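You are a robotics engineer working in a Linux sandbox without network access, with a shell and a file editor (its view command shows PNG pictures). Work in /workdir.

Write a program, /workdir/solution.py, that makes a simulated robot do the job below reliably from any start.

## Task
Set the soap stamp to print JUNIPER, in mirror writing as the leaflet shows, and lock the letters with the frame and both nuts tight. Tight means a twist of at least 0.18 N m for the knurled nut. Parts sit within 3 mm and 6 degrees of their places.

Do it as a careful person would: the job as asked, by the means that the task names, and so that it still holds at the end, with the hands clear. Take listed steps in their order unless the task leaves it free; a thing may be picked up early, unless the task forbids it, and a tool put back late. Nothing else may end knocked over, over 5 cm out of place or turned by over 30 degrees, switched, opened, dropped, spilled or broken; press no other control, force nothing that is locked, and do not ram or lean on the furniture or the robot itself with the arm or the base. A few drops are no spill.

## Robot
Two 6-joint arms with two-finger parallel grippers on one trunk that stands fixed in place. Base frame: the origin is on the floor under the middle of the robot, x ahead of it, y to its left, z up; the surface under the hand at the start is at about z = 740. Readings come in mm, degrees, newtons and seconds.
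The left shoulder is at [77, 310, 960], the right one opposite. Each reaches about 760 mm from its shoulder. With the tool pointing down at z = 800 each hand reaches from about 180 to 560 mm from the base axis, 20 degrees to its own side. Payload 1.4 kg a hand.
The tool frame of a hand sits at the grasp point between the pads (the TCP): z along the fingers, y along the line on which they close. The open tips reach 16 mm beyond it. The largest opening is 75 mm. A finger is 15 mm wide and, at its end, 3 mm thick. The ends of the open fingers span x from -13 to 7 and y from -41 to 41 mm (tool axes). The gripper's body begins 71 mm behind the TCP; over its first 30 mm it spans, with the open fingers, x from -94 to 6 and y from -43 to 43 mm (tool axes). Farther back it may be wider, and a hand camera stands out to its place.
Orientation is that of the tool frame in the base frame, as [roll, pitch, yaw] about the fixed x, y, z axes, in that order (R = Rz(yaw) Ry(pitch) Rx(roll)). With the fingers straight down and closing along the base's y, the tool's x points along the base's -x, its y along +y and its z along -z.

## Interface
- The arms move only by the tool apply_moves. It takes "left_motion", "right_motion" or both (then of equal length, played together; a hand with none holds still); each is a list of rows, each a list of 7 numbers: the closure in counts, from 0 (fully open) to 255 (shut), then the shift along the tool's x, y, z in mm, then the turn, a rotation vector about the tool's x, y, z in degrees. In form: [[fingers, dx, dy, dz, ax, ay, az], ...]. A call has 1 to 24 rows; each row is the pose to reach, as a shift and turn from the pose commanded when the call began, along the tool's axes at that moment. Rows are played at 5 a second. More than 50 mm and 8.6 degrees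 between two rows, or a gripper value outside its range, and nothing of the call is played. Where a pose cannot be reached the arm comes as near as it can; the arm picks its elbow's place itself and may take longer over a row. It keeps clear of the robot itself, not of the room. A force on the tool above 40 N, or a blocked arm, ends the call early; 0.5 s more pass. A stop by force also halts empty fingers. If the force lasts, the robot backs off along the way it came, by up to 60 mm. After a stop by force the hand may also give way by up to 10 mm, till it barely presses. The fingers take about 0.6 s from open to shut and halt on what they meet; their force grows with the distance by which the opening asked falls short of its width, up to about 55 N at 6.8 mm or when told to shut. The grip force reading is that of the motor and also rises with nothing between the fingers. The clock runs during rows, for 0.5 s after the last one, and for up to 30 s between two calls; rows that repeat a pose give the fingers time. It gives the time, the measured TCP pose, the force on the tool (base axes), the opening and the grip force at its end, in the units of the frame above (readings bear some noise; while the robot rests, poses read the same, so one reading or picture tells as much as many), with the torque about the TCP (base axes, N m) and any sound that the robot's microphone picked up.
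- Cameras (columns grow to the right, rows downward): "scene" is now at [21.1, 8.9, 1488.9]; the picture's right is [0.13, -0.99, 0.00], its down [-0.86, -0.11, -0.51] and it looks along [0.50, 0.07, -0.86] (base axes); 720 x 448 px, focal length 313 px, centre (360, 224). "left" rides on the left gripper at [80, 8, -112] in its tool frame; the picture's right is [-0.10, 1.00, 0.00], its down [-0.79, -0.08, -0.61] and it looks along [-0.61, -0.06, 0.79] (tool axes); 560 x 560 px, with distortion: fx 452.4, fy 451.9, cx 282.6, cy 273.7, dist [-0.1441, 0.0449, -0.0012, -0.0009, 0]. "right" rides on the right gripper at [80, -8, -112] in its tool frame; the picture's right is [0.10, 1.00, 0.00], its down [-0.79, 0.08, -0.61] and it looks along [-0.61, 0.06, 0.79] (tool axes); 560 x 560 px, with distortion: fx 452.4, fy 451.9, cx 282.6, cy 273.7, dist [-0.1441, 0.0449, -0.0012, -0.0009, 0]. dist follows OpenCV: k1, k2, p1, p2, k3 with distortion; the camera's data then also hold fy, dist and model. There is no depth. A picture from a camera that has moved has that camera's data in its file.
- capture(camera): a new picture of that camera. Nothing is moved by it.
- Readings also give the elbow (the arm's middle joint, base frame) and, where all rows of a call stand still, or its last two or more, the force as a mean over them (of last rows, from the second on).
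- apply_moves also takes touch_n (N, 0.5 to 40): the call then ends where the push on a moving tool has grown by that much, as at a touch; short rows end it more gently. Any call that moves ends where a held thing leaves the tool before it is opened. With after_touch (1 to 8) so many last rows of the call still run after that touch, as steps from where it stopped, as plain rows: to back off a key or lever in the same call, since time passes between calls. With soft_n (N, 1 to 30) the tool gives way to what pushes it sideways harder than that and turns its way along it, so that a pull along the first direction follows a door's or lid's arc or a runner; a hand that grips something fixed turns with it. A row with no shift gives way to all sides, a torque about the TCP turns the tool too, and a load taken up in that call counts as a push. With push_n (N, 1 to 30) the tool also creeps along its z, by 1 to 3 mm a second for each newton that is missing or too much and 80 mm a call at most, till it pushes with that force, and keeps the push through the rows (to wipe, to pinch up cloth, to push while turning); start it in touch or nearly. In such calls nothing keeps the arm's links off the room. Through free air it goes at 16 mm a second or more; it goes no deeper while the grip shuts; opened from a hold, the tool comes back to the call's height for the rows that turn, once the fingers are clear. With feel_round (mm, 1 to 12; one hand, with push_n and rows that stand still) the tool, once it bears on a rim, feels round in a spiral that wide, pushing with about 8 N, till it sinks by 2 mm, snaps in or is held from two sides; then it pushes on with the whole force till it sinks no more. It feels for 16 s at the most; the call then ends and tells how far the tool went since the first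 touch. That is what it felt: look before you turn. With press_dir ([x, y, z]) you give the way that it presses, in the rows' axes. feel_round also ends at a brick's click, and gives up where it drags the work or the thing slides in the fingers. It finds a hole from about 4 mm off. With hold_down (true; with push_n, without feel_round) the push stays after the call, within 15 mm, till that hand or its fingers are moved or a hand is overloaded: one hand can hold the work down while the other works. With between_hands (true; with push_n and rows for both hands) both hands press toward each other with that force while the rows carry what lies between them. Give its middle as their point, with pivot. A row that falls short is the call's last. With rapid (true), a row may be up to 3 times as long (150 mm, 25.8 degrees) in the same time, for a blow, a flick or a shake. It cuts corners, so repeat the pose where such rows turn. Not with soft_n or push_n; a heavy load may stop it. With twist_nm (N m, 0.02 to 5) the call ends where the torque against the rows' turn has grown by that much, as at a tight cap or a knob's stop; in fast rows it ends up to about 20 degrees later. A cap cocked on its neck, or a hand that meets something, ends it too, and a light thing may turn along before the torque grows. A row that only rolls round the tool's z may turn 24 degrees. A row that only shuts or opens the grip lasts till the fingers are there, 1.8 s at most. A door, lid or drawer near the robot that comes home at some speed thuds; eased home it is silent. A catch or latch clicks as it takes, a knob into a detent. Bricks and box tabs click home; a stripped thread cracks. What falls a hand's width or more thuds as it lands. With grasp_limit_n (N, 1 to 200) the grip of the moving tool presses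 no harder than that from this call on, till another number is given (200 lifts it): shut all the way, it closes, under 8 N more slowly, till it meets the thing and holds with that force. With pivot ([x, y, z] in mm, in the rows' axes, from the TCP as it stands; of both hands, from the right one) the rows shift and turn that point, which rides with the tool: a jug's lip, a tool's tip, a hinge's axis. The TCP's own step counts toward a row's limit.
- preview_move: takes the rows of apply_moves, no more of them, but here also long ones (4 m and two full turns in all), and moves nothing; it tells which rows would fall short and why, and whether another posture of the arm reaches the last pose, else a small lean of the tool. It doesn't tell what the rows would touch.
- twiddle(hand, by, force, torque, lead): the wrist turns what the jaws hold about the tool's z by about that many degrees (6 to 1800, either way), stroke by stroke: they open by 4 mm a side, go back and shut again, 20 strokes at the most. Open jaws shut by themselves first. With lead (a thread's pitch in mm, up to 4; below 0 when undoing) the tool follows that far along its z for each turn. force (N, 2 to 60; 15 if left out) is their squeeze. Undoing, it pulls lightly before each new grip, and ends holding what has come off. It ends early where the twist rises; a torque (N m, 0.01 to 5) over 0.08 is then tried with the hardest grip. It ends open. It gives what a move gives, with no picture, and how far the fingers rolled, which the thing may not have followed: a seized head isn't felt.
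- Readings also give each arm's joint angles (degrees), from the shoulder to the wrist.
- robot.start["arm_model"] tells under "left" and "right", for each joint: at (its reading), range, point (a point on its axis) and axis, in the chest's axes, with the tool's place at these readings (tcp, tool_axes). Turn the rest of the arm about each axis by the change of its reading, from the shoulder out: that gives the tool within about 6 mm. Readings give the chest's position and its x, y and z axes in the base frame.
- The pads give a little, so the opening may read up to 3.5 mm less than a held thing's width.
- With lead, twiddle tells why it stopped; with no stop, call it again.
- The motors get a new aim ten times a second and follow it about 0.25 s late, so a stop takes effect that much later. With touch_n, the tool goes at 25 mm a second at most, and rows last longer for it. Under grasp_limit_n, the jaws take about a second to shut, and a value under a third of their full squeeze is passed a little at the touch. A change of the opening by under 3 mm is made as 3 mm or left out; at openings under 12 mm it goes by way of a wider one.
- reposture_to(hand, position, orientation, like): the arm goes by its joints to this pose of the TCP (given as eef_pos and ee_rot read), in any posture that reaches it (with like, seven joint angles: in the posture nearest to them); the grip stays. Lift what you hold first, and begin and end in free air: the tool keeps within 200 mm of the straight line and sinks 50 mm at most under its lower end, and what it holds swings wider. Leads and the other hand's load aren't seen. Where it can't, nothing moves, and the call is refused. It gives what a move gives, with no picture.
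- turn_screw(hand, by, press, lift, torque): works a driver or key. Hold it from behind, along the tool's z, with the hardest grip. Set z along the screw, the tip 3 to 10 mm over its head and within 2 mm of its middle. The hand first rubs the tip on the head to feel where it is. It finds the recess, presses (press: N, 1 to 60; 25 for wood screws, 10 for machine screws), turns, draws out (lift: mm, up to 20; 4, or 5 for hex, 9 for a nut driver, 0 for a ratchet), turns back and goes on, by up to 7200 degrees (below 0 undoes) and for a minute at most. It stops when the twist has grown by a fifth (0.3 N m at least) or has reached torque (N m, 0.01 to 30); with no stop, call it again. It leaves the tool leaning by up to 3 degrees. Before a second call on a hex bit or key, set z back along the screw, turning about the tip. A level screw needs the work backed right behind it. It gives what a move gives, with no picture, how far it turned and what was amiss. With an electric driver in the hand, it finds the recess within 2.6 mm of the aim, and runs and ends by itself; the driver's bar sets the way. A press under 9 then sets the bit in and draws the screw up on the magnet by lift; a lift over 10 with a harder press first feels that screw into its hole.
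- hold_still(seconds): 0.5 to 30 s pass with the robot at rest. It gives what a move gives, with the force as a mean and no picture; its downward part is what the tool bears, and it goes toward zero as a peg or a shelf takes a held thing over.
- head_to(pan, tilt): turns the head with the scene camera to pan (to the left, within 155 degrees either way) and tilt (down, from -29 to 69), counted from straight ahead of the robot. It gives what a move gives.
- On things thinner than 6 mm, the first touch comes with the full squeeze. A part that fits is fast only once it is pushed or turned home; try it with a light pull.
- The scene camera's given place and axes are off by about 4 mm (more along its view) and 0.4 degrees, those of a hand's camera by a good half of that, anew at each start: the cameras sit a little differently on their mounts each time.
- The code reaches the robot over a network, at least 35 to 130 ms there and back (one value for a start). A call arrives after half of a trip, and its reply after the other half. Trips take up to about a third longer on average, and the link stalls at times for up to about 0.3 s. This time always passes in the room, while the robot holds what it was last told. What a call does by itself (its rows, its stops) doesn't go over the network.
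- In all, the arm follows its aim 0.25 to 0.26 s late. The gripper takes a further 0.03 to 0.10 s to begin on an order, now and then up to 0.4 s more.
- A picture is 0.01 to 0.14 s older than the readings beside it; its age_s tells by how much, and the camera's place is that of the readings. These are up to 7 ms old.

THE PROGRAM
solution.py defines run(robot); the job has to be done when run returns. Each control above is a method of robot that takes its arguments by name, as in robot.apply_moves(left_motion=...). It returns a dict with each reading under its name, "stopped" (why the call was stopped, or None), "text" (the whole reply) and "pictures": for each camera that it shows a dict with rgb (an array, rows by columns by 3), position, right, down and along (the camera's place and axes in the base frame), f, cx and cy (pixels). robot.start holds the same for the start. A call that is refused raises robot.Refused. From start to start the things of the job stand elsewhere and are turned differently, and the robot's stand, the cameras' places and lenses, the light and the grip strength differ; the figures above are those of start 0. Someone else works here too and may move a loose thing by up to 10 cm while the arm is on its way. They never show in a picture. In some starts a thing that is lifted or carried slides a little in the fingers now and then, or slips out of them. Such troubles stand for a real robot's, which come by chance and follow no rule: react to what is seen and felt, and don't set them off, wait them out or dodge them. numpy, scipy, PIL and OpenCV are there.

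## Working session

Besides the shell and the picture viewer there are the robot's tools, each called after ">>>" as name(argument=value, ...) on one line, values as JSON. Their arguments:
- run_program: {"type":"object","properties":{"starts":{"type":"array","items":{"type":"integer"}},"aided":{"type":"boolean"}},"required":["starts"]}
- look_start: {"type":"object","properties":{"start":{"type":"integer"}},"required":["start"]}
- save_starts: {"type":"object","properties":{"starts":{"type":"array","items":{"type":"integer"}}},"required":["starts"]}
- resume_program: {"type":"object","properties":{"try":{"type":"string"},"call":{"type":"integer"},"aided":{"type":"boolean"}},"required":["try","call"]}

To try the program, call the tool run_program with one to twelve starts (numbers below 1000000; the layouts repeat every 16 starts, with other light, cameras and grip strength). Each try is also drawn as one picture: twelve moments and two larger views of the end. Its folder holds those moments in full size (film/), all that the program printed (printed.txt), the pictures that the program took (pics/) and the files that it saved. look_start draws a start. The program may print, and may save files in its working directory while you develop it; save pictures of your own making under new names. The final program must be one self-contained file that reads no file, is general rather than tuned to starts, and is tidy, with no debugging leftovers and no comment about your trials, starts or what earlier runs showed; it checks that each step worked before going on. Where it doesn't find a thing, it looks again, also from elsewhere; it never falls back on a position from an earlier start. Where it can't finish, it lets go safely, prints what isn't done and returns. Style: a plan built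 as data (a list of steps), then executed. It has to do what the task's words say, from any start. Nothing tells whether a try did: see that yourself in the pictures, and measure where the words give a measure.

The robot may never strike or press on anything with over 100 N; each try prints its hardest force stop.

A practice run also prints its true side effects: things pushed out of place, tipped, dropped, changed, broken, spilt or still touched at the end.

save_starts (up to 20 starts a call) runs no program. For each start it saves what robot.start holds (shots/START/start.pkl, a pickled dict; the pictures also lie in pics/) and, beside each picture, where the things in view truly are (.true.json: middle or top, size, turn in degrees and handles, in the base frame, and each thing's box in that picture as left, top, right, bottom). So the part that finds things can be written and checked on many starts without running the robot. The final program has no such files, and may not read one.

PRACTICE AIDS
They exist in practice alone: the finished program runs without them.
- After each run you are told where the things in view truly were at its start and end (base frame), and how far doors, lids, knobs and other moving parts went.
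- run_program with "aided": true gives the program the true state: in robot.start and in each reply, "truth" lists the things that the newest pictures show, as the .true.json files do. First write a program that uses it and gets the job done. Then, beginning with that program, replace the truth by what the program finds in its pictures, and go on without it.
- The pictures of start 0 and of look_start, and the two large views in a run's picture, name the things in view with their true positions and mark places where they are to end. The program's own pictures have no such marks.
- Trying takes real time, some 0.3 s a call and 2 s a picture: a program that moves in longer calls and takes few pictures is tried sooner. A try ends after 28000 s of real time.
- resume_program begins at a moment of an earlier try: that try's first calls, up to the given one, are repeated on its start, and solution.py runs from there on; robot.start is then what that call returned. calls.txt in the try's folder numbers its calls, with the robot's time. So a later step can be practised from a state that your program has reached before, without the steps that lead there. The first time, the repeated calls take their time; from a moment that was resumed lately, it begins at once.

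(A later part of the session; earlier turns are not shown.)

```bash
cd /workdir && ls && wc -l src/*.py dev/*.py && cat build.sh e.sh && cat src/10_geometry.py src/20_shapes.py
```

```text
build.sh
dev
e.sh
pics
runs
shots
solution.py
src
src_ctx3
start0
tmp
   141 src/10_geometry.py
   260 src/20_shapes.py
   267 src/30_vision.py
   132 src/40_calibration.py
   282 src/50_world.py
   129 src/60_motion.py
   235 src/70_planning.py
   135 src/75_lookout.py
   215 src/80_job.py
    35 dev/base0.py
    73 dev/base1.py
    16 dev/c0.py
    29 dev/c1.py
    10 dev/c2.py
     5 dev/c3.py
    28 dev/c4.py
    49 dev/c5.py
    49 dev/c5b.py
     7 dev/c6.py
    66 dev/calib.py
   109 dev/collect1.py
    14 dev/data.py
    80 dev/dbg.py
    10 dev/ed.py
    39 dev/err.py
    49 dev/err2.py
    27 dev/glyph0.py
    25 dev/lay.py
    10 dev/m.py
    12 dev/mont.py
     8 dev/r_det.py
  1595 dev/sol.py
  1906 dev/sol_x.py
    21 dev/t_close.py
    34 dev/t_det.py
    49 dev/t_fing.py
    32 dev/t_plan.py
    42 dev/t_vis.py
   139 dev/vis0.py
    37 dev/x1.py
    25 dev/x2.py
    62 dev/x3.py
    14 dev/x4.py
    11 dev/x5.py
    16 dev/x6.py
    10 dev/x7.py
    22 dev/x_prec.py
  6561 total
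#!/bin/bash
# build.sh [out] [extra files]
cd /workdir; out=${1:-solution.py}; shift
python3 - "$out" "$@" <<'P'
import sys,glob
parts=[open(f).read().strip('\n') for f in sorted(glob.glob('/workdir/src/[0-9]*.py'))+sys.argv[2:]]
open(sys.argv[1],'w').write('\n\n\n'.join(parts)+'\n')
P
#!/bin/bash
cd /workdir/dev; (echo "from ed import *"; cat) | python3 -; cd ..; ./build.sh dev/sol.py
"""Sets the soap stamp to JUNIPER and locks it with the frame and both nuts.

Lengths are in mm and angles in degrees. A pose is a 4 x 4 matrix, in the base frame unless its name says otherwise.
"""
import contextlib
import functools
import itertools
import math
from dataclasses import dataclass, field

import cv2
import numpy as np
from numpy.lib.stride_tricks import sliding_window_view
from numpy.linalg import inv, norm
from scipy import sparse
from scipy.optimize import linear_sum_assignment
from scipy.spatial import ConvexHull
from scipy.spatial.transform import Rotation

WORD = 'JUNIPER'
TABLE_Z = 740.0


# ---------------------------------------------------------------------------------------------------- geometry

def pose(rotation=np.eye(3), place=(0, 0, 0)):
    rotation, place = np.asarray(rotation, float), np.asarray(place, float)
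    T = np.zeros(np.broadcast_shapes(rotation.shape[:-2], place.shape[:-1]) + (4, 4))
    T[..., :3, :3], T[..., :3, 3], T[..., 3, 3] = rotation, place, 1
    return T


def shift(x=0.0, y=0.0, z=0.0):
    return pose(place=np.stack(np.broadcast_arrays(x, y, z), -1))


def turn(axis, degrees):
    i, j = {'x': (1, 2), 'y': (2, 0), 'z': (0, 1)}[axis]
    angle = np.radians(degrees)
    T = np.zeros(np.shape(angle) + (4, 4)) + np.eye(4)
    T[..., i, i] = T[..., j, j] = np.cos(angle)
    T[..., j, i] = np.sin(angle)
    T[..., i, j] = -T[..., j, i]
    return T


def twist(x):
    """The pose with shift x[:3] and rotation vector x[3:]."""
    return pose(cv2.Rodrigues(np.radians(np.asarray(x[3:], float)))[0], x[:3])


def untwist(T):
    return np.r_[T[:3, 3], Rotation.from_matrix(T[:3, :3]).as_rotvec(degrees=True)]


def origin(T):
    return T[..., :3, 3]


def act(T, points):
    """One point or rows of points, carried by one pose or by each of a stack of poses."""
    points = np.asarray(points, float)
    if points.ndim == 1:
        return T[..., :3, :3] @ points + origin(T)
    return points @ np.swapaxes(T[..., :3, :3], -1, -2) + origin(T)[..., None, :]


def about(point, T):
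    return shift(*point) @ T @ shift(*-np.asarray(point, float))


def unit(v):
    return v / (norm(v, axis=-1, keepdims=True) + 1e-12)


def tilt_of(T):
    return np.degrees(np.arccos(np.clip(T[..., 2, 2], -1, 1)))


def swing(a, b):
    """The least rotation that takes direction a to direction b."""
    return pose(Rotation.align_vectors([b], [a])[0].as_matrix())


def pairs(first, second):
    """Every product of a pose of the first stack with one of the second."""
    return (np.reshape(first, (-1, 1, 4, 4)) @ np.reshape(second, (1, -1, 4, 4))).reshape(-1, 4, 4)


def grid(*axes):
    return np.stack(np.meshgrid(*axes, indexing='ij'), -1).reshape(-1, len(axes)).astype(float)


# -------------------------------------------------------------------------------------------------- kinematics

SIDES = {'left': 1, 'right': -1}
JOINT_LOW = np.array([-148., -88, 26, -88, 2, -118])
JOINT_HIGH = np.array([173., 118, 150, 88, 178, 118])
UPPER_ARM, FOREARM, ELBOW_BEND = 264.0, math.hypot(245, 60), math.degrees(math.atan2(60, 245))
SHOULDER_OFFSET, WRIST_LINK, WRIST_TO_TOOL = 20.0, 74.0, np.array([44, 0, 166.3])
DOWN = turn('y', 180)
CAMERA_MOUNT = {'left': twist([79.5, 8, -112.1, -28.44, -31.35, 91.78]),
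                'right': twist([79.5, -8, -112.3, -30.55, -27.69, 81.11])}


def shoulder(side):
    return np.array([60., 300 * SIDES[side], 960])


def tool_pose(side, q, stretch=(0, 0)):
    s = SIDES[side]
    upper, fore, wrist = np.radians([q[1], q[1] + q[2] - ELBOW_BEND, q[1] + q[2] + q[3]])
    lengths, angles = np.array([UPPER_ARM + stretch[0], FOREARM + stretch[1], WRIST_LINK]), [upper, fore, wrist]
    return (shift(*shoulder(side)) @ turn('z', -s * q[0])
            @ shift(SHOULDER_OFFSET + lengths @ np.sin(angles), 0, lengths @ np.cos(angles))
            @ turn('y', q[1] + q[2] + q[3] - 180) @ turn('x', s * (q[4] - 90)) @ turn('z', s * q[5])
            @ DOWN @ shift(*WRIST_TO_TOOL))


def jacobian(side, q, point):
    """How a point that rides with the tool shifts and turns for each degree of each joint."""
    moves = [tool_pose(side, q + step) @ inv(tool_pose(side, q)) for step in np.eye(6) * .01]
    return 100 * np.transpose([np.r_[act(move, point) - point, untwist(move)[3:]] for move in moves])


def joint_angles(side, T):
    """The six joint angles for one tool pose or a stack of them; NaN where it is too far."""
    s = SIDES[side]
    wrist = act(T, -WRIST_TO_TOOL) - shoulder(side)
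    heading = np.arctan2(wrist[..., 1], wrist[..., 0])
    M = turn('z', -np.degrees(heading)) @ T @ DOWN
    pitch = np.arctan2(M[..., 0, 2], M[..., 2, 2])
    out = np.hypot(wrist[..., 0], wrist[..., 1]) - SHOULDER_OFFSET + WRIST_LINK * np.sin(pitch)
    up = wrist[..., 2] + WRIST_LINK * np.cos(pitch)
    cosine = (out ** 2 + up ** 2 - UPPER_ARM ** 2 - FOREARM ** 2) / (2 * UPPER_ARM * FOREARM)
    elbow = np.arccos(np.where(abs(cosine) <= 1, cosine, np.nan))
    lift = np.arctan2(out, up) - np.arctan2(FOREARM * np.sin(elbow), UPPER_ARM + FOREARM * np.cos(elbow))
    elbow = elbow + math.radians(ELBOW_BEND)
    return np.degrees(np.stack([-s * heading, lift, elbow, pitch + np.pi - lift - elbow,
                                np.pi / 2 - s * np.arcsin(np.clip(M[..., 1, 2], -1, 1)),
                                s * np.arctan2(M[..., 1, 0], M[..., 1, 1])], -1))
# ------------------------------------------------------------------------------------------------------ shapes

class Shape:
    """A rigid part made of boxes and upright posts, with the edges and colours that a camera sees of it."""

    def __init__(self, spacing, middle):
        self.spacing, self.middle = spacing, np.array([0., 0, middle])
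        self.boxes, self.posts, self.patches = [], [], []
        self.edges = np.zeros((0, 6))
        self.paints = {}

    def line(self, a, b):
        a, b = np.array(a, float), np.array(b, float)
        count = max(1, round(norm(b - a) / self.spacing))
        points = a + np.outer((np.arange(count) + .75) / (count + .5), b - a)
        self.edges = np.vstack([self.edges, np.c_[points, np.tile((b - a) / count, (count, 1))]])

    def loop(self, corners):
        for a, b in zip(corners, corners[1:] + corners[:1]):
            self.line(a, b)

    def rectangle(self, x, y0, y1, z):
        self.loop([(-x, y0, z), (x, y0, z), (x, y1, z), (-x, y1, z)])

    def cage(self, x, y, z0, z1):
        for z in (z0, z1):
            self.rectangle(x, -y, y, z)
        for a, b in grid([-x, x], [-y, y]):
            self.line((a, b, z0), (a, b, z1))

    def ring(self, x, z, radius):
        count = max(10, round(2 * np.pi * radius / self.spacing))
        spokes = turn('z', np.arange(count) * 360 / count)
        along = spokes[:, :3, 1] * 2 * np.pi * radius / count
        self.edges = np.vstack([self.edges, np.c_[act(spokes, (radius, 0, z)) + (x, 0, 0), along]])

    def box(self, x0, x1, y0, y1, z0, z1):
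        self.boxes.append((np.array([x0, y0, z0], np.float32), np.array([x1, y1, z1], np.float32)))
        return self

    def walls(self, x, y, inner_x, inner_y, z0, z1):
        self.box(-x, -inner_x, -y, y, z0, z1).box(inner_x, x, -y, y, z0, z1)
        self.box(-x, x, -y, -inner_y, z0, z1).box(-x, x, inner_y, y, z0, z1)

    def paint(self, colour, points, area):
        """Spots of a colour on one face; area is that face's outward normal times its size."""
        spots = np.c_[points, np.tile(np.divide(area, len(points)), (len(points), 1))]
        self.paints[colour] = np.vstack([self.paints.get(colour, np.zeros((0, 6))), spots])

    @functools.cache
    def corners(self):
        spokes = turn('z', np.arange(0, 360, 22.5))[:, :3, 0]
        return np.vstack([grid(*zip(low, high)) for low, high in self.boxes]
                         + [spokes * r + (x, 0, z) for x, z0, z1, r in self.posts for z in (z0, z1)])

    def distance(self, points):
        """Signed distance from the surface."""
        over = [abs(points - (low + high) / 2) - (high - low) / 2 for low, high in self.boxes]
        over += [np.stack([np.hypot(points[..., 0] - x, points[..., 1]) - r,
                           abs(points[..., 2] - (z0 + z1) / 2) - (z1 - z0) / 2], -1) for x, z0, z1, r in self.posts]
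        return np.min([norm(np.maximum(o, 0), axis=-1) + np.minimum(o.max(-1), 0) for o in over], 0)

    def hides(self, points, eyes):
        """Whether the part stands between each eye and each point."""
        points = np.moveaxis(points.astype(np.float32), -1, 0)
        rays = [e[:, None] - p + 1e-4 for e, p in zip(eyes.astype(np.float32).T, points)]
        skin = .12

        def slab(axis, low, high):
            a, b = (low + skin - points[axis]) / rays[axis], (high - skin - points[axis]) / rays[axis]
            return np.minimum(a, b), np.maximum(a, b)

        def tube(x, radius):
            square = rays[0] ** 2 + rays[1] ** 2
            mid = -((points[0] - x) * rays[0] + points[1] * rays[1]) / square
            half = mid ** 2 - ((points[0] - x) ** 2 + points[1] ** 2 - (radius - skin) ** 2) / square
            return mid - np.sqrt(np.maximum(half, 0)), mid + np.sqrt(np.maximum(half, 0))

        def crossed(spans):
            enter, leave = 0, 1
            for a, b in spans:
                enter, leave = np.maximum(enter, a), np.minimum(leave, b)
            return enter < leave

        hidden = np.zeros(rays[0].shape, bool)
        for low, high in self.boxes:
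            hidden |= crossed(slab(k, low[k], high[k]) for k in range(3))
        for x, z0, z1, radius in self.posts:
            hidden |= crossed([slab(2, z0, z1), tube(x, radius)])
        return hidden

    def outline(self, eyes):
        """Edge pieces (middle, extent) seen from each eye, with the index of that eye."""
        pieces = [np.broadcast_to(self.edges, (len(eyes),) + self.edges.shape)]
        for x, z0, z1, radius in self.posts:
            count = max(3, round((z1 - z0) / self.spacing))
            toward = np.arctan2(eyes[:, 1], eyes[:, 0] - x)
            aside = np.arccos(np.minimum(1, radius / np.hypot(eyes[:, 0] - x, eyes[:, 1])))
            for sign, part in grid([-1, 1], (np.arange(count) + .75) / (count + .5)):
                piece = np.tile([x, 0, z0 + part * (z1 - z0), 0, 0, (z1 - z0) / count], (len(eyes), 1))
                piece[:, :2] += radius * np.c_[np.cos(toward + sign * aside), np.sin(toward + sign * aside)]
                pieces.append(piece[:, None])
        pieces = np.concatenate(pieces, 1)
        which, index = np.nonzero(~self.hides(pieces[..., :3], eyes))
        return pieces[which, index], which


BOARD_HALF, BOARD_TOP, RAIL_TOP = np.array([190, 59.9]), 7.8, 15.0
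HOLDER_TOP, POCKET_FLOOR, POCKET_HALF = 19.0, 14.0, np.array([43.6, 12.6])
STUD_X, STUD_TOP, LETTER_PITCH = 68.0, 41.0, 12.3
FRAME_SEAT, FRAME_THICKNESS, NUT_RADIUS, NUT_HEIGHT = 19.7, 8.0, 12.7, 20.0


def board_shape():
    shape, (x, y) = Shape(6, BOARD_TOP), BOARD_HALF
    shape.box(-x, x, -y, y, 0, BOARD_TOP).cage(x, y, .6, BOARD_TOP)
    shape.patches = [('warmth', grid(np.linspace(-x, x, 9), [-y, y], [.6, BOARD_TOP]))]
    for rail in (-55, 55):
        shape.box(rail - 4, rail + 4, 7, 55, 0, RAIL_TOP)
    shape.paint('wood', grid(np.linspace(2 - x, x - 2, 20), np.linspace(2 - y, y - 2, 6), [BOARD_TOP]), (0, 0, 4000))
    shape.paint('bare', np.r_[grid(np.linspace(-x, x, 24), [-y - 5, y + 5], [4]),
                              grid([-x - 5, x + 5], np.linspace(-y, y, 8), [4])], (0, 0, 4000))
    return shape


def holder_shape():
    shape = Shape(4, HOLDER_TOP)
    shape.box(-85, 85, -28, 28, 0, POCKET_FLOOR).walls(85, 28, *POCKET_HALF, 0, HOLDER_TOP)
    shape.cage(85, 28, 2.5, HOLDER_TOP - .1)
    shape.patches = [('warmth', np.r_[grid([-40, 40], [-28.4, -22], [HOLDER_TOP + .4]), grid([-40, 40], [-28.4], [6])])]
    shape.edges = shape.edges[(abs(shape.edges[:, :3] - (0, -28, HOLDER_TOP)) > (40, 1, 1)).any(1)]
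    shape.rectangle(40, -28.4, -22, HOLDER_TOP + .4)
    for a, b in itertools.pairwise([(-40, HOLDER_TOP), (-40, 6), (40, 6), (40, HOLDER_TOP)]):
        shape.line((a[0], -28.4, a[1]), (b[0], -28.4, b[1]))
    shape.cage(*POCKET_HALF, POCKET_FLOOR, HOLDER_TOP)
    shape.posts += [(x, HOLDER_TOP, STUD_TOP, 2.6) for x in (-STUD_X, STUD_X)]
    shape.paint('red', grid(np.linspace(-38, 38, 20), [-25], [HOLDER_TOP + .4]), (0, 0, 2000))
    return shape


def frame_shape():
    shape = Shape(4, FRAME_THICKNESS / 2)
    shape.walls(82, 18, 44.2, 10.3, 0, FRAME_THICKNESS)
    shape.cage(82, 18, 0, FRAME_THICKNESS)
    shape.cage(44.2, 10.3, 0, FRAME_THICKNESS)
    for x in (-STUD_X, STUD_X):
        shape.ring(x, FRAME_THICKNESS, 3.7)
    shape.paint('blue', grid(np.linspace(-79, 79, 20), [-14, 14], [FRAME_THICKNESS]), (0, 0, 3000))
    return shape


def letter_shape():
    shape = Shape(3, 12.5)
    shape.box(-6, 6, -12, 12, 0, 5.7).box(-6, 6, -9, 9, 0, 21.7).box(-4, 4, -6.8, 6.8, 21, 25)
    profile = [(-12, 0), (12, 0), (12, 5.7), (9, 5.7), (9, 21.7), (-9, 21.7), (-9, 5.7), (-12, 5.7)]
    for y, z in profile:
        shape.line((-5.9, y, z), (5.9, y, z))
    for s in (-1, 1):
        shape.loop([(s * 5.9, y, z) for y, z in profile])
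        shape.paint('brass', grid([s * 6], [-6, 0, 6], [8.5, 14, 19]), (s * 288, 0, 0))
        shape.paint('brass', grid([s * 6], [-9, -3, 3, 9], [3]), (s * 140, 0, 0))
        shape.paint('brass', grid([-4, 4], [s * 9], [8.5, 14, 19]), (0, s * 192, 0))
        shape.paint('brass', grid([-3, 3], [s * 12], [3]), (0, s * 70, 0))
        shape.paint('brass', grid([-3, 3], [s * 10.5], [5.7]), (0, 0, 36))
    shape.paint('brass', grid([-3, 3], [-9, -3, 3, 9], [0]), (0, 0, -288))
    shape.paint('brass', grid([-4.5, 4.5], [-7.5, -2.5, 2.5, 7.5], [21.7]), (0, 0, 216))
    shape.paint('plain', grid([-3, 0, 3], [-8, -4, 0, 4, 8], [0]), (0, 0, -400))
    shape.paint('ink', grid([-3.2, 0, 3.2], [-6, -3, 0, 3, 6], [25]), (0, 0, 400))
    for s in (-1, 1):
        shape.paint('plain', grid([s * 6], [-6, -2, 2, 6], [4, 8, 12, 16]), (s * 400, 0, 0))
        shape.paint('ink', grid([s * 4], [-5, -2.5, 0, 2.5, 5], [23.7]), (s * 150, 0, 0))
        shape.paint('ink', grid([-3, 0, 3], [s * 6.8], [23.7]), (0, s * 100, 0))
    return shape


def nut_shape():
    shape = Shape(2.2, 12)
    shape.posts += [(0, 8.3, NUT_HEIGHT, NUT_RADIUS), (0, 0, 8.3, 6.4)]
    for z, radius in [(NUT_HEIGHT, NUT_RADIUS), (8.3, NUT_RADIUS), (8.3, 6.4), (0, 6.4), (0, 3.25), (NUT_HEIGHT, 3.25)]:
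        shape.ring(0, z, radius)
    spokes = turn('z', np.arange(0, 360, 30))[:, :3, 0]
    for z, rim, s in [(NUT_HEIGHT, NUT_HEIGHT, 1), (0, 8.3, -1)]:
        shape.paint('ink', spokes[::2] * 1.8 + (0, 0, z), (0, 0, s * 150))
        shape.paint('grey', spokes * 9.5 + (0, 0, rim), (0, 0, s * 450))
    for spoke in spokes:
        shape.paint('grey', spoke * NUT_RADIUS + grid([0], [0], [11, 17]), spoke * 15)
    for spoke in turn('z', np.arange(0, 360, 10))[:, :3, 0]:
        shape.paint('ribs', spoke * NUT_RADIUS + grid([0], [0], [12.5, 16]), spoke * 36)
    return shape


BOARD, HOLDER, FRAME, LETTER, NUT = board_shape(), holder_shape(), frame_shape(), letter_shape(), nut_shape()

STROKES = {
    'J': [[(.75, 1), (.75, -.75), (.3, -1.05), (-.5, -1.05), (-.95, -.72), (-.95, -.35)]],
    'U': [[(-1, 1), (-1, -.72), (-.45, -1.05), (.45, -1.05), (1, -.72), (1, 1)]],
    'N': [[(-1, -1), (-1, 1), (1, -1), (1, 1)]],
    'I': [[(0, -1), (0, 1)], [(-.6, 1), (.6, 1)], [(-.6, -1), (.6, -1)]],
    'P': [[(-1, -1), (-1, 1), (.4, 1), (1, .7), (1, .15), (.4, -.12), (-1, -.12)]],
    'E': [[(1, 1), (-1, 1), (-1, -1), (1, -1)], [(-1, 0), (.55, 0)]],
    'R': [[(-1, -1), (-1, 1), (.4, 1), (1, .72), (1, .3), (.4, 0), (-1, 0)], [(0, 0), (1.1, -1)]],
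    'A': [[(-1.1, -1), (0, 1), (1.1, -1)], [(-.65, -.3), (.65, -.3)]],
    'L': [[(-1, 1), (-1, -1), (1, -1)]],
}
ALPHABET = list(STROKES)


def ink_points(char):
    """Points that fill a block's raised mirror letter and the readable label on its front."""
    def traced(strokes, size):
        nib = turn('z', np.arange(0, 360, 60))[:, :2, 0] * .5
        lines = [np.linspace(a, b, int(norm(b - a) / .4) + 2) for stroke in strokes
                 for a, b in itertools.pairwise(np.multiply(stroke, size))]
        return np.unique((np.vstack(lines)[:, None] + nib).reshape(-1, 2) // .3, axis=0) * .3 + .15

    top = traced(STROKES[char], (-3.4, 6.1))
    label = traced(STROKES[char][:1 if char == 'I' else None], (2.7, 3.8))
    return np.vstack([np.insert(top, 2, z, axis=1) for z in np.linspace(22, 25, 5)]
                     + [np.insert(label + (0, 14.8), 1, -9, axis=1)])


INK = [ink_points(char) for char in ALPHABET]
BLANK_LETTER = Shape(3, 12.5)
BLANK_LETTER.boxes = LETTER.boxes[:2]

# Room that is kept free: the robot's plate and pedestals, what stands beside the board, and the leaflet behind it.
ROBOT = Shape(0, 0).box(-200, 168, -470, 470, 700, 878).box(-20, 140, 220, 380, 800, 1060)
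ROBOT.box(-20, 140, -380, -220, 800, 1060)
SIDELINES = Shape(0, 0).box(245, 500, -60, 300, 0, 30).box(-500, -280, -80, 350, 0, 46).box(-500, -240, 170, 350, 0, 30)
LEAFLET, LEAFLET_ON_BOARD = Shape(0, 0).box(-230, 230, 0, 200, -20, 340), shift(y=170) @ turn('x', -36)

# Sections through a finger along the tool's z: (z, least x, greatest x, thickness).
FINGER = [(16, -5.5, 6, 3), (-11, -29, 6, 7.7), (-42, -56, 6, 24), (-58, -94, 6, 28)]
FINGER_OUTLINE = [(-24, .45, -4.6), (-5.4, .2, 15.7), (6, .2, 15.7), (6, 3, 15.7), (6, 7.7, -11), (6, 10.8, -18.7)]
PINCH = np.array([-.5, 0, 10.5])


def finger_sections(width, side):
    return [[(x0, side * width / 2, z), (x1, side * width / 2, z), (x1, side * (width / 2 + thickness), z),
             (x0, side * (width / 2 + thickness), z)] for z, x0, x1, thickness in FINGER]


@functools.cache
def hand_points(*widths):
    """Points on the edges of the fingers at these openings, and of the gripper's body, wrist and camera."""
    shape = Shape(9, 0)
    for x, z, half_x, half_y, height in [(-44, -80, 54, max(widths) / 2 + 35, 24), (-44, -215, 38, 38, 135),
                                         (88, -140, 21, 28, 36)]:
        cage = Shape(9, 0)
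        cage.cage(half_x, half_y, z, z + height)
        shape.edges = np.vstack([shape.edges, cage.edges + (x, 0, 0, 0, 0, 0)])
    shape.line((80, 0, -112), (45, 0, -50))
    for width, side in itertools.product(widths, (-1, 1)):
        sections = finger_sections(width, side)
        for shape.spacing, (upper, lower) in zip((9, 6, 2.5), itertools.pairwise(sections[::-1])):
            for a, b in zip(upper, lower):
                shape.line(a, b)
        shape.loop(sections[0])
        shape.edges = np.vstack([shape.edges, np.pad(sections[0], [(0, 0), (0, 3)])])
    return shape.edges[:, :3]
```

```bash
cd /workdir && cat src/60_motion.py src/70_planning.py
```

```text
# ------------------------------------------------------------------------------------------------------ motion

class Setback(Exception):
    """A step went wrong in a way that a fresh look and another attempt may mend."""


USUAL_LAG = np.array([.25, .88, .38, .45, .45, .42])
BACKLASH = np.array([.15, .05, .02, .07, .055, .03])
DROOP = np.array([0, .18, .03, 0, 0, 0])
STIFFNESS = np.radians([80, 80, 80, 10, 10, 10])
PARKED = np.array([-35., 5, 100, 70, 90, -20])
FULL_WIDTH, FULL_GRIP = 75.0, 200
WEIGHT = {LETTER: .4, NUT: .4, FRAME: .8}


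class Arm:
    """One soft arm. Friction and weight keep each joint off its aim, so every aim is set ahead by what they take.

    `q` holds the links' angles, `load` the held thing and `held` its pose in the tool's frame.
    """

    def __init__(self, robot, side, calibration):
        self.robot, self.side, self.calibration = robot, side, calibration
        self.motors, self.slack, self.closure = PARKED, np.zeros(6), 0.0
        self.load = self.held = self.aim = None
        self.read(robot.start)

    @property
    def q(self):
        return self.motors - self.slack * BACKLASH

    @property
    def tool(self):
        return self.calibration.arm_pose(self.side, self.q)

    def angles(self, T):
        return self.calibration.angles(self.side, T)

    def read(self, reply):
        rotation = Rotation.from_euler('xyz', reply[f'{self.side}_ee_rot'], degrees=True).as_matrix()
        motors = joint_angles(self.side, pose(rotation, reply[f'{self.side}_eef_pos']))
        if np.isnan(motors).any():
            motors = np.delete(reply[f'{self.side}_joint angles'], 2)
        self.calibration.travelled(self.side, motors - self.motors)
        self.slack = np.clip(self.slack + (motors - self.motors) / BACKLASH, -1, 1)
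        self.motors, self.width, self.moment = motors, reply[f'{self.side}_width'], reply[f'{self.side}_moment']
        self.update_load()

    def update_load(self):
        if self.load:
            self.load.pose = self.tool @ self.held

    def reposture(self, q):
        """Goes to these angles by the joints; after that the aim is known exactly."""
        T = tool_pose(self.side, q)
        orientation = Rotation.from_matrix(T[:3, :3]).as_euler('xyz', degrees=True)
        self.read(self.robot.reposture_to(hand=self.side, position=origin(T).tolist(), orientation=orientation.tolist(),
                                          like=np.insert(q, 2, 0).tolist()))
        self.aim = q

    def send(self, moves, **options):
        """One call with these shifts and turns; gives why it ended early, which leaves the aim unknown."""
        rows = [[self.closure] + list(map(float, move)) for move in moves]
        reply = self.robot.apply_moves(**{f'{self.side}_motion': rows}, **options)
        self.read(reply)
        stop = reply['stopped'] or next((key for key in reply if 'out of reach' in key), None)
        if stop or 'push_n' in options:
            self.aim = None
        return stop

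    def play(self, aims, **options):
        """Plays joint aims, one a row, with more rows between those that lie too far apart."""
        if np.isnan(aims).any():
            raise Setback('the way is out of reach')
        if self.aim is None:
            self.reposture(self.motors)
        path, pace = [self.aim], 2 if options.get('rapid') else 1
        for aim in aims:
            step = untwist(inv(tool_pose(self.side, path[-1])) @ tool_pose(self.side, aim))
            count = 1 + int(max(norm(step[:3]) / 42, norm(step[3:]) / 8.3, abs(aim - path[-1]).max() / 11) / pace)
            path += list(np.linspace(path[-1], aim, count + 1)[1:])
        for first in range(1, len(path), 24):
            part, back = path[first:first + 24], inv(tool_pose(self.side, self.aim))
            stop = self.send([untwist(back @ tool_pose(self.side, aim)) for aim in part], **options)
            if stop:
                raise Setback(f'the {self.side} arm stopped: {stop}')
            self.aim = part[-1]

    def effort(self, force=(0, 0, 0), torque=(0, 0, 0)):
        """How far the aims must lie beyond the joints to bear the load and exert this force (N) and torque (N m)."""
        force = np.add(force, (0, 0, WEIGHT[self.load.shape] if self.load else 0))
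        pinch = act(tool_pose(self.side, self.q), PINCH)
        return np.degrees(np.r_[force / 1000, np.radians(torque)] @ jacobian(self.side, self.q, pinch)) / STIFFNESS - DROOP

    def follow(self, path, force=(0, 0, 0), **options):
        """Moves through joint angles, one set a row, pressing with `force` on the way."""
        steps, leads = np.diff([self.q] + list(path), axis=0), [self.slack]
        for step in steps:
            leads.append(np.clip(leads[-1] + step / .05, -1, 1))
        self.play(path + np.array(leads[1:]) * (USUAL_LAG + BACKLASH) + self.effort(force), **options)
        self.slack = np.where(abs(steps).sum(0) > abs(steps.sum(0)) + .2, leads[-1], self.slack)
        self.update_load()

    def press(self, force=(0, 0, 0), torque=(0, 0, 0), rows=3):
        """Bears on what the tool touches; with no arguments it relaxes."""
        aim = self.motors + self.effort(force, torque)
        self.play(np.linspace(self.motors if self.aim is None else self.aim, aim, rows + 1)[1:])

    def line(self, poses, step):
        """Joint angles along straight lines from pose to pose, `step` mm apart."""
        path = []
        for start, end in itertools.pairwise(poses):
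            change = untwist(inv(start) @ end)
            count = 1 + int(max(norm(change[:3]), norm(change[3:])) / step)
            path += [self.angles(start @ twist(change * k / count)) for k in range(1, count + 1)]
        return path

    def glide(self, goal, step=2.5, force=(0, 0, 0)):
        self.follow(self.line([self.tool, goal], step), force)

    def carry(self, goal, step=2.5, force=(0, 0, 0)):
        """Takes the held thing straight to a pose."""
        self.glide(goal @ inv(self.held), step, force)

    def set_fingers(self, width, grip=FULL_GRIP):
        closure = float(np.clip(255 * (1 - width / FULL_WIDTH), 0, 255))
        if closure != self.closure:
            self.closure = closure
            self.send([np.zeros(6)], grasp_limit_n=grip)
# ---------------------------------------------------------------------------------------------------- planning

def strain(q):
    """What a posture costs: nothing in mid range, more near the joints' limits and infinity beyond them."""
    margin = np.minimum(q - JOINT_LOW, JOINT_HIGH - q)
    cost = 4 * (np.maximum(0, 1 - margin / (12, 12, 30, 12, 12, 12)) ** 2).sum(-1)
    return np.where((margin > 3).all(-1), cost, np.inf)


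class Grasps:
    """The ways to hold a part: each pinch point and closing direction (rows) at each tilt of the tool (columns).

    A part that is set down askew by up to `slack` degrees about the closing direction falls into place.
    """

    STEP = 7.5

    def __init__(self, shape, families):
        rows = [(point, heading + flip, width, slack) for points, heading, width, slack in families
                for point in points for flip in (0, 180)]
        tilts = turn('y', np.arange(0, 360, self.STEP)) @ DOWN @ shift(*-PINCH)
        self.tools = np.array([shift(*point) @ turn('z', heading) @ tilts for point, heading, _, _ in rows])
        self.widths, self.slack = np.array([row[2:] for row in rows]).T
        pad = grid(np.arange(-28.5, 6, 1.5), [0], np.arange(-9, 16, 1.5))
        pad = pad[pad[:, 0] > np.interp(pad[:, 2], [FINGER[1][0], FINGER[0][0]], [FINGER[1][1], FINGER[0][1]])]
        self.costs = np.zeros(self.tools.shape[:2])
        for row, (tools, width) in enumerate(zip(self.tools, self.widths)):
            area = (shape.distance(act(tools, pad + (0, width / 2 - .5, 0))) < 0).sum(1) * 1.5 ** 2
            fouls = shape.distance(act(tools, pad + (0, width / 2 + 2.7, 0))).min(1) < 2.6
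            self.costs[row] = np.where(fouls | (area < 36), np.inf, (50 / (area + 1)) ** 2)


GRASPS = {LETTER: Grasps(LETTER, [(grid([-6, -3.5, 0, 3.5, 6], [0], [14.5, 17]), 0, 18, 15),
                                  (grid([0], [-4, 0, 4], [12, 16]), 90, 12, 23)]),
          NUT: Grasps(NUT, [(grid([0], [0], [9.5, 12, 15, 18]), 0, 2 * NUT_RADIUS, 15)]),
          FRAME: Grasps(FRAME, [(grid([-20, 0, 20], [0], [6, 8]), 0, 36, 0)])}
FINGER_ROOM, MOVE_COST = 12, 4


@dataclass
class Move:
    """One pick: the tool's pose in the part's frame, and the part's next pose unless it goes straight to its place."""
    side: str
    grasp: np.ndarray
    width: float
    stopover: np.ndarray = None


def twins(shape, T):
    """The poses that serve as well as T."""
    return T @ turn('z', np.arange(0, 360, {LETTER: 360, FRAME: 180, NUT: 15}[shape]))


class Planner:
    """Chooses grasps, places to regrasp, points of view and ways through the air."""

    def __init__(self, world):
        self.world, self.calibration = world, world.calibration
        self.chance = np.random.default_rng(0)

    def free_spots(self, thing):
        """The roomiest spot on each third of the board."""
        spots = []
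        for third in np.split(np.linspace(-165, 165, 33), 3):
            places = act(self.world.board, grid(third, np.linspace(-36, 36, 7), [BOARD_TOP]))
            gaps = [other.shape.distance(act(inv(other.pose), places + (0, 0, 8))) for other in self.world.things
                    if other is not thing]
            gaps.append(FRAME.distance(act(shift(0, -31, -BOARD_TOP) @ inv(self.world.board), places)) + 5)
            spots.append(places[np.argmax(np.minimum(np.min(gaps, 0), 55) - .03 * norm(places - places.mean(0), axis=1))])
        return np.array(spots)

    def stopovers(self, thing):
        """Groups of like poses in which the part can be set down to take it anew."""
        shape, headings = thing.shape, turn('z', np.arange(0, 360, 30))
        lying = headings @ turn('y', 90)
        if shape is LETTER:
            groups = list(np.r_[headings, lying, lying @ turn('z', 180)][:36 if tilt_of(thing.pose) > 30 else 12, None])
        else:
            groups = [headings] + [T @ turn('z', [0, 180]) for T in lying]
        return [np.array([shift(*spot - (*act(T, shape.middle)[:2], act(T, shape.corners())[:, 2].min())) @ T
                          for T in group]) for spot in self.free_spots(thing) for group in groups]

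    def posture_costs(self, shape, poses):
        """The cost of each grasp (last two axes) with each arm at each pose of the part, obstacles aside."""
        grasps = GRASPS[shape]
        steepness = -np.einsum('nk,rck->nrc', poses[:, 2, :3], grasps.tools[..., :3, 2])
        n, row, column = np.nonzero((steepness > .62) & np.isfinite(grasps.costs))
        tools = poses[n] @ grasps.tools[row, column]
        costs = np.full((len(poses), 2) + grasps.costs.shape, np.inf, np.float32)
        for k, side in enumerate(SIDES):
            costs[n, k, row, column] = (strain(self.calibration.rough_angles(side, tools)) + grasps.costs[row, column]
                                        + 1 - steepness[n, row, column] + 4 * tools[:, 2, 1] ** 2)
        return costs

    def crowding(self, thing, tools, width, least=1.2):
        """What it costs that the hand comes near other things at these poses."""
        gaps = self.world.clearance(act(tools, hand_points(width, width + FINGER_ROOM)), thing)
        return np.where(gaps > least, 7 / np.maximum(gaps, 1) ** 2, np.inf)

    def grasp_costs(self, thing, poses):
        grasps, costs = GRASPS[thing.shape], self.posture_costs(thing.shape, poses)
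        for width in set(grasps.widths):
            n, row, column = np.nonzero(np.isfinite(costs).any(1) & (grasps.widths == width)[:, None])
            costs[n, :, row, column] += self.crowding(thing, poses[n] @ grasps.tools[row, column], width)[:, None]
        return costs

    def first_move(self, thing, goals, whim=0.0):
        """The first move of the cheapest chain of picks that brings the part to one of the goal poses."""
        grasps, starts = GRASPS[thing.shape], twins(thing.shape, thing.pose)
        first, last = self.grasp_costs(thing, starts), self.grasp_costs(thing, goals).min(0)
        first += whim * self.chance.random(first.shape[:2] + (1,) + first.shape[3:])
        if thing.shape is LETTER:
            last[:, grasps.widths < 18] = np.inf

        def move(onward):
            n, arm, row, column = np.unravel_index(np.argmin(first + onward), first.shape)
            grasp = inv(thing.pose) @ starts[n] @ grasps.tools[row, column]
            return Move(list(SIDES)[arm], grasp, grasps.widths[row]), (arm, row, column)

        direct = (first + last).min()
        if np.isinf(first.min() + last.min()) or (thing.shape is FRAME and np.isinf(direct)):
            raise Setback('no grasp is within reach')
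        if thing.shape is FRAME or direct <= first.min() + last.min() + MOVE_COST:
            return move(last)[0]

        groups = self.stopovers(thing)
        poses, bounds = np.concatenate(groups), np.cumsum([0] + [len(group) for group in groups])
        costs = self.posture_costs(thing.shape, poses)
        checked = np.zeros((len(poses), len(grasps.widths)), bool)
        slips = range(-3, 4)
        fines = [np.where(abs(k) * Grasps.STEP <= grasps.slack, (k * Grasps.STEP / grasps.slack) ** 2, np.inf)[:, None]
                 for k in slips]
        while True:
            held = np.minimum.reduceat(costs, bounds[:-1])
            onward, totals = [last], []
            for _ in range(3):
                totals.append(held + (held + onward[-1]).min((1, 2, 3), keepdims=True) + MOVE_COST)
                best = totals[-1].min(0)
                onward.append(np.min([last] + [np.roll(best, -k, -1) + fine for k, fine in zip(slips, fines)], 0))
            if np.isinf((first + onward[-1]).min()):
                raise Setback('no chain of grasps leads to its place')
            result, (arm, row, column) = move(onward[-1])
            used = []
            while onward.pop()[arm, row, column] < last[arm, row, column]:
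                columns = (column + np.array(slips)) % grasps.costs.shape[1]
                options = totals.pop()[:, arm, row, columns] + [fine[row, 0] for fine in fines]
                group, slip = np.unravel_index(options.argmin(), options.shape)
                members = costs[bounds[group]:bounds[group + 1]]
                n = bounds[group] + members[:, arm, row, columns[slip]].argmin()
                if not used:
                    result.stopover = poses[n]
                used.append((n, row))
                n, arm, row, column = np.unravel_index((members + onward[-1]).argmin(), members.shape)
                used.append((bounds[group] + n, row))
            if all(checked[use] for use in used):
                return result
            for n, row in used:
                if not checked[n, row]:
                    columns = np.isfinite(costs[n, :, row]).any(0)
                    fine = self.crowding(thing, poses[n] @ grasps.tools[row, columns], grasps.widths[row])
                    costs[n, :, row][:, columns] += fine
                    checked[n, row] = True

    def placing_costs(self, arm, poses):
        """What it costs to bring the held thing to each of these poses, as it now sits in the fingers."""
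        tools = poses @ inv(arm.held)
        costs = strain(self.calibration.rough_angles(arm.side, tools))
        usable = np.isfinite(costs)
        costs[usable] += self.crowding(arm.load, tools[usable], round(arm.width), .2)
        return costs

    def resting_pose(self, arm, wanted):
        """The pose most like the wanted one in which the held thing can be let go."""
        shape = arm.load.shape
        rests = np.concatenate(self.stopovers(arm.load))
        tilts = np.arange(-20, 21, 5)
        poses = pairs(rests, inv(arm.held) @ about(act(arm.held, shape.middle), turn('y', tilts)) @ arm.held)
        poses = shift(z=TABLE_Z + BOARD_TOP - act(poses, shape.corners())[..., 2].min(1)) @ poses
        costs = (np.tile((tilts / 12) ** 2, len(rests)) + 10 * norm((poses - wanted)[:, :3, :3], axis=(1, 2))
                 + norm(origin(poses - wanted), axis=1) / 50)
        for some in np.array_split(np.argsort(costs), 12):
            totals = costs[some] + self.placing_costs(arm, poses[some])
            if np.isfinite(totals.min()):
                return poses[some[totals.argmin()]]
        raise Setback('there is no place to set it down')

    def stroke(self, nut):
        """An arm, and the tool's poses relative to the nut's foot, for the longest clockwise turn of a nut."""
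        headings, options = turn('z', np.arange(360, -360, -7.5)) @ shift(z=16.5), []
        for tilt in np.arange(-30, 31, 7.5):
            grasps = headings @ turn('y', tilt) @ DOWN @ shift(*-PINCH)
            tools = shift(*origin(nut.pose)[:2], TABLE_Z + FRAME_SEAT + FRAME_THICKNESS) @ grasps
            clear = np.isfinite(self.crowding(nut, tools, 2 * NUT_RADIUS, 2))
            for side in SIDES:
                usable = clear & (strain(self.calibration.rough_angles(side, tools)) < 2.5)
                for first, last in np.flatnonzero(np.diff(np.r_[0, usable, 0])).reshape(-1, 2):
                    options.append((min(last - first, 25) - abs(tilt) / 10, side, grasps[first:last][:25]))
        if not options:
            raise Setback('the nut is out of reach')
        return max(options, key=lambda option: option[0])[1:]

    def way(self, arm, goal):
        """Joint angles of a low but clear way to the goal angles."""
        points, load = hand_points(round(arm.width)), arm.load
        if load:
            points = np.vstack([points, act(arm.held, load.shape.edges[:, :3])])
        ends = [self.calibration.arm_pose(arm.side, q) for q in (arm.q, goal)]
        for level in (0, 805, 820, 840, 870, 910, 960):
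            raised = [shift(z=max(0, level - T[2, 3])) @ T for T in ends]
            a, b = (arm.angles(T) for T in raised)
            if np.isnan([a, b]).any():
                continue
            count = 3 + int(max(norm(origin(raised[0] - raised[1])) / 10, abs(a - b).max() / 2.3))
            swung = np.array([tool_pose(arm.side, q) for q in np.linspace(a, b, count)])
            detour = np.linspace(origin(swung[0]), origin(swung[-1]), count) - origin(swung)
            for straightened in [(1, 1, 1), (0, 0, 1), (0, 0, 0)]:
                path = joint_angles(arm.side, pose(place=detour * straightened) @ swung)
                if ((path > np.minimum(JOINT_LOW, arm.q) - 1) & (path < np.maximum(JOINT_HIGH, arm.q) + 1)).all():
                    tools = np.array([self.calibration.arm_pose(arm.side, q) for q in path])
                    gaps = self.world.clearance(act(tools, points), load)
                    if gaps.min() > (9 if level < 840 else min(9, gaps[0] - 1, gaps[-1] - 1)):
                        return (arm.line([ends[0], raised[0]], 12) + list(path[::-3][::-1])
                                + arm.line([raised[1], ends[1]], 10))
        raise Setback('there is no clear way')

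    def viewpoints(self, side, targets, distance):
        """Reachable tool poses from which the hand camera sees one of the targets above its fingers."""
        attitudes = pairs(pairs(turn('z', np.arange(0, 360, 22.5)), turn('x', [-20, 0, 20])),
                          turn('y', [-25, -10, 5, 20, 35]) @ DOWN)
        spot = origin(CAMERA_MOUNT[side]) + distance * unit(np.array([-.38, 0, 1]))
        tools = pairs(pose(place=targets), attitudes) @ shift(*-spot)
        q = self.calibration.rough_angles(side, tools)
        keep = strain(q) < 1.5
        keep[keep] = self.world.clearance(act(tools[keep], hand_points(FULL_WIDTH)[::5]), enough=22) > 20
        return tools[keep], q[keep]
```

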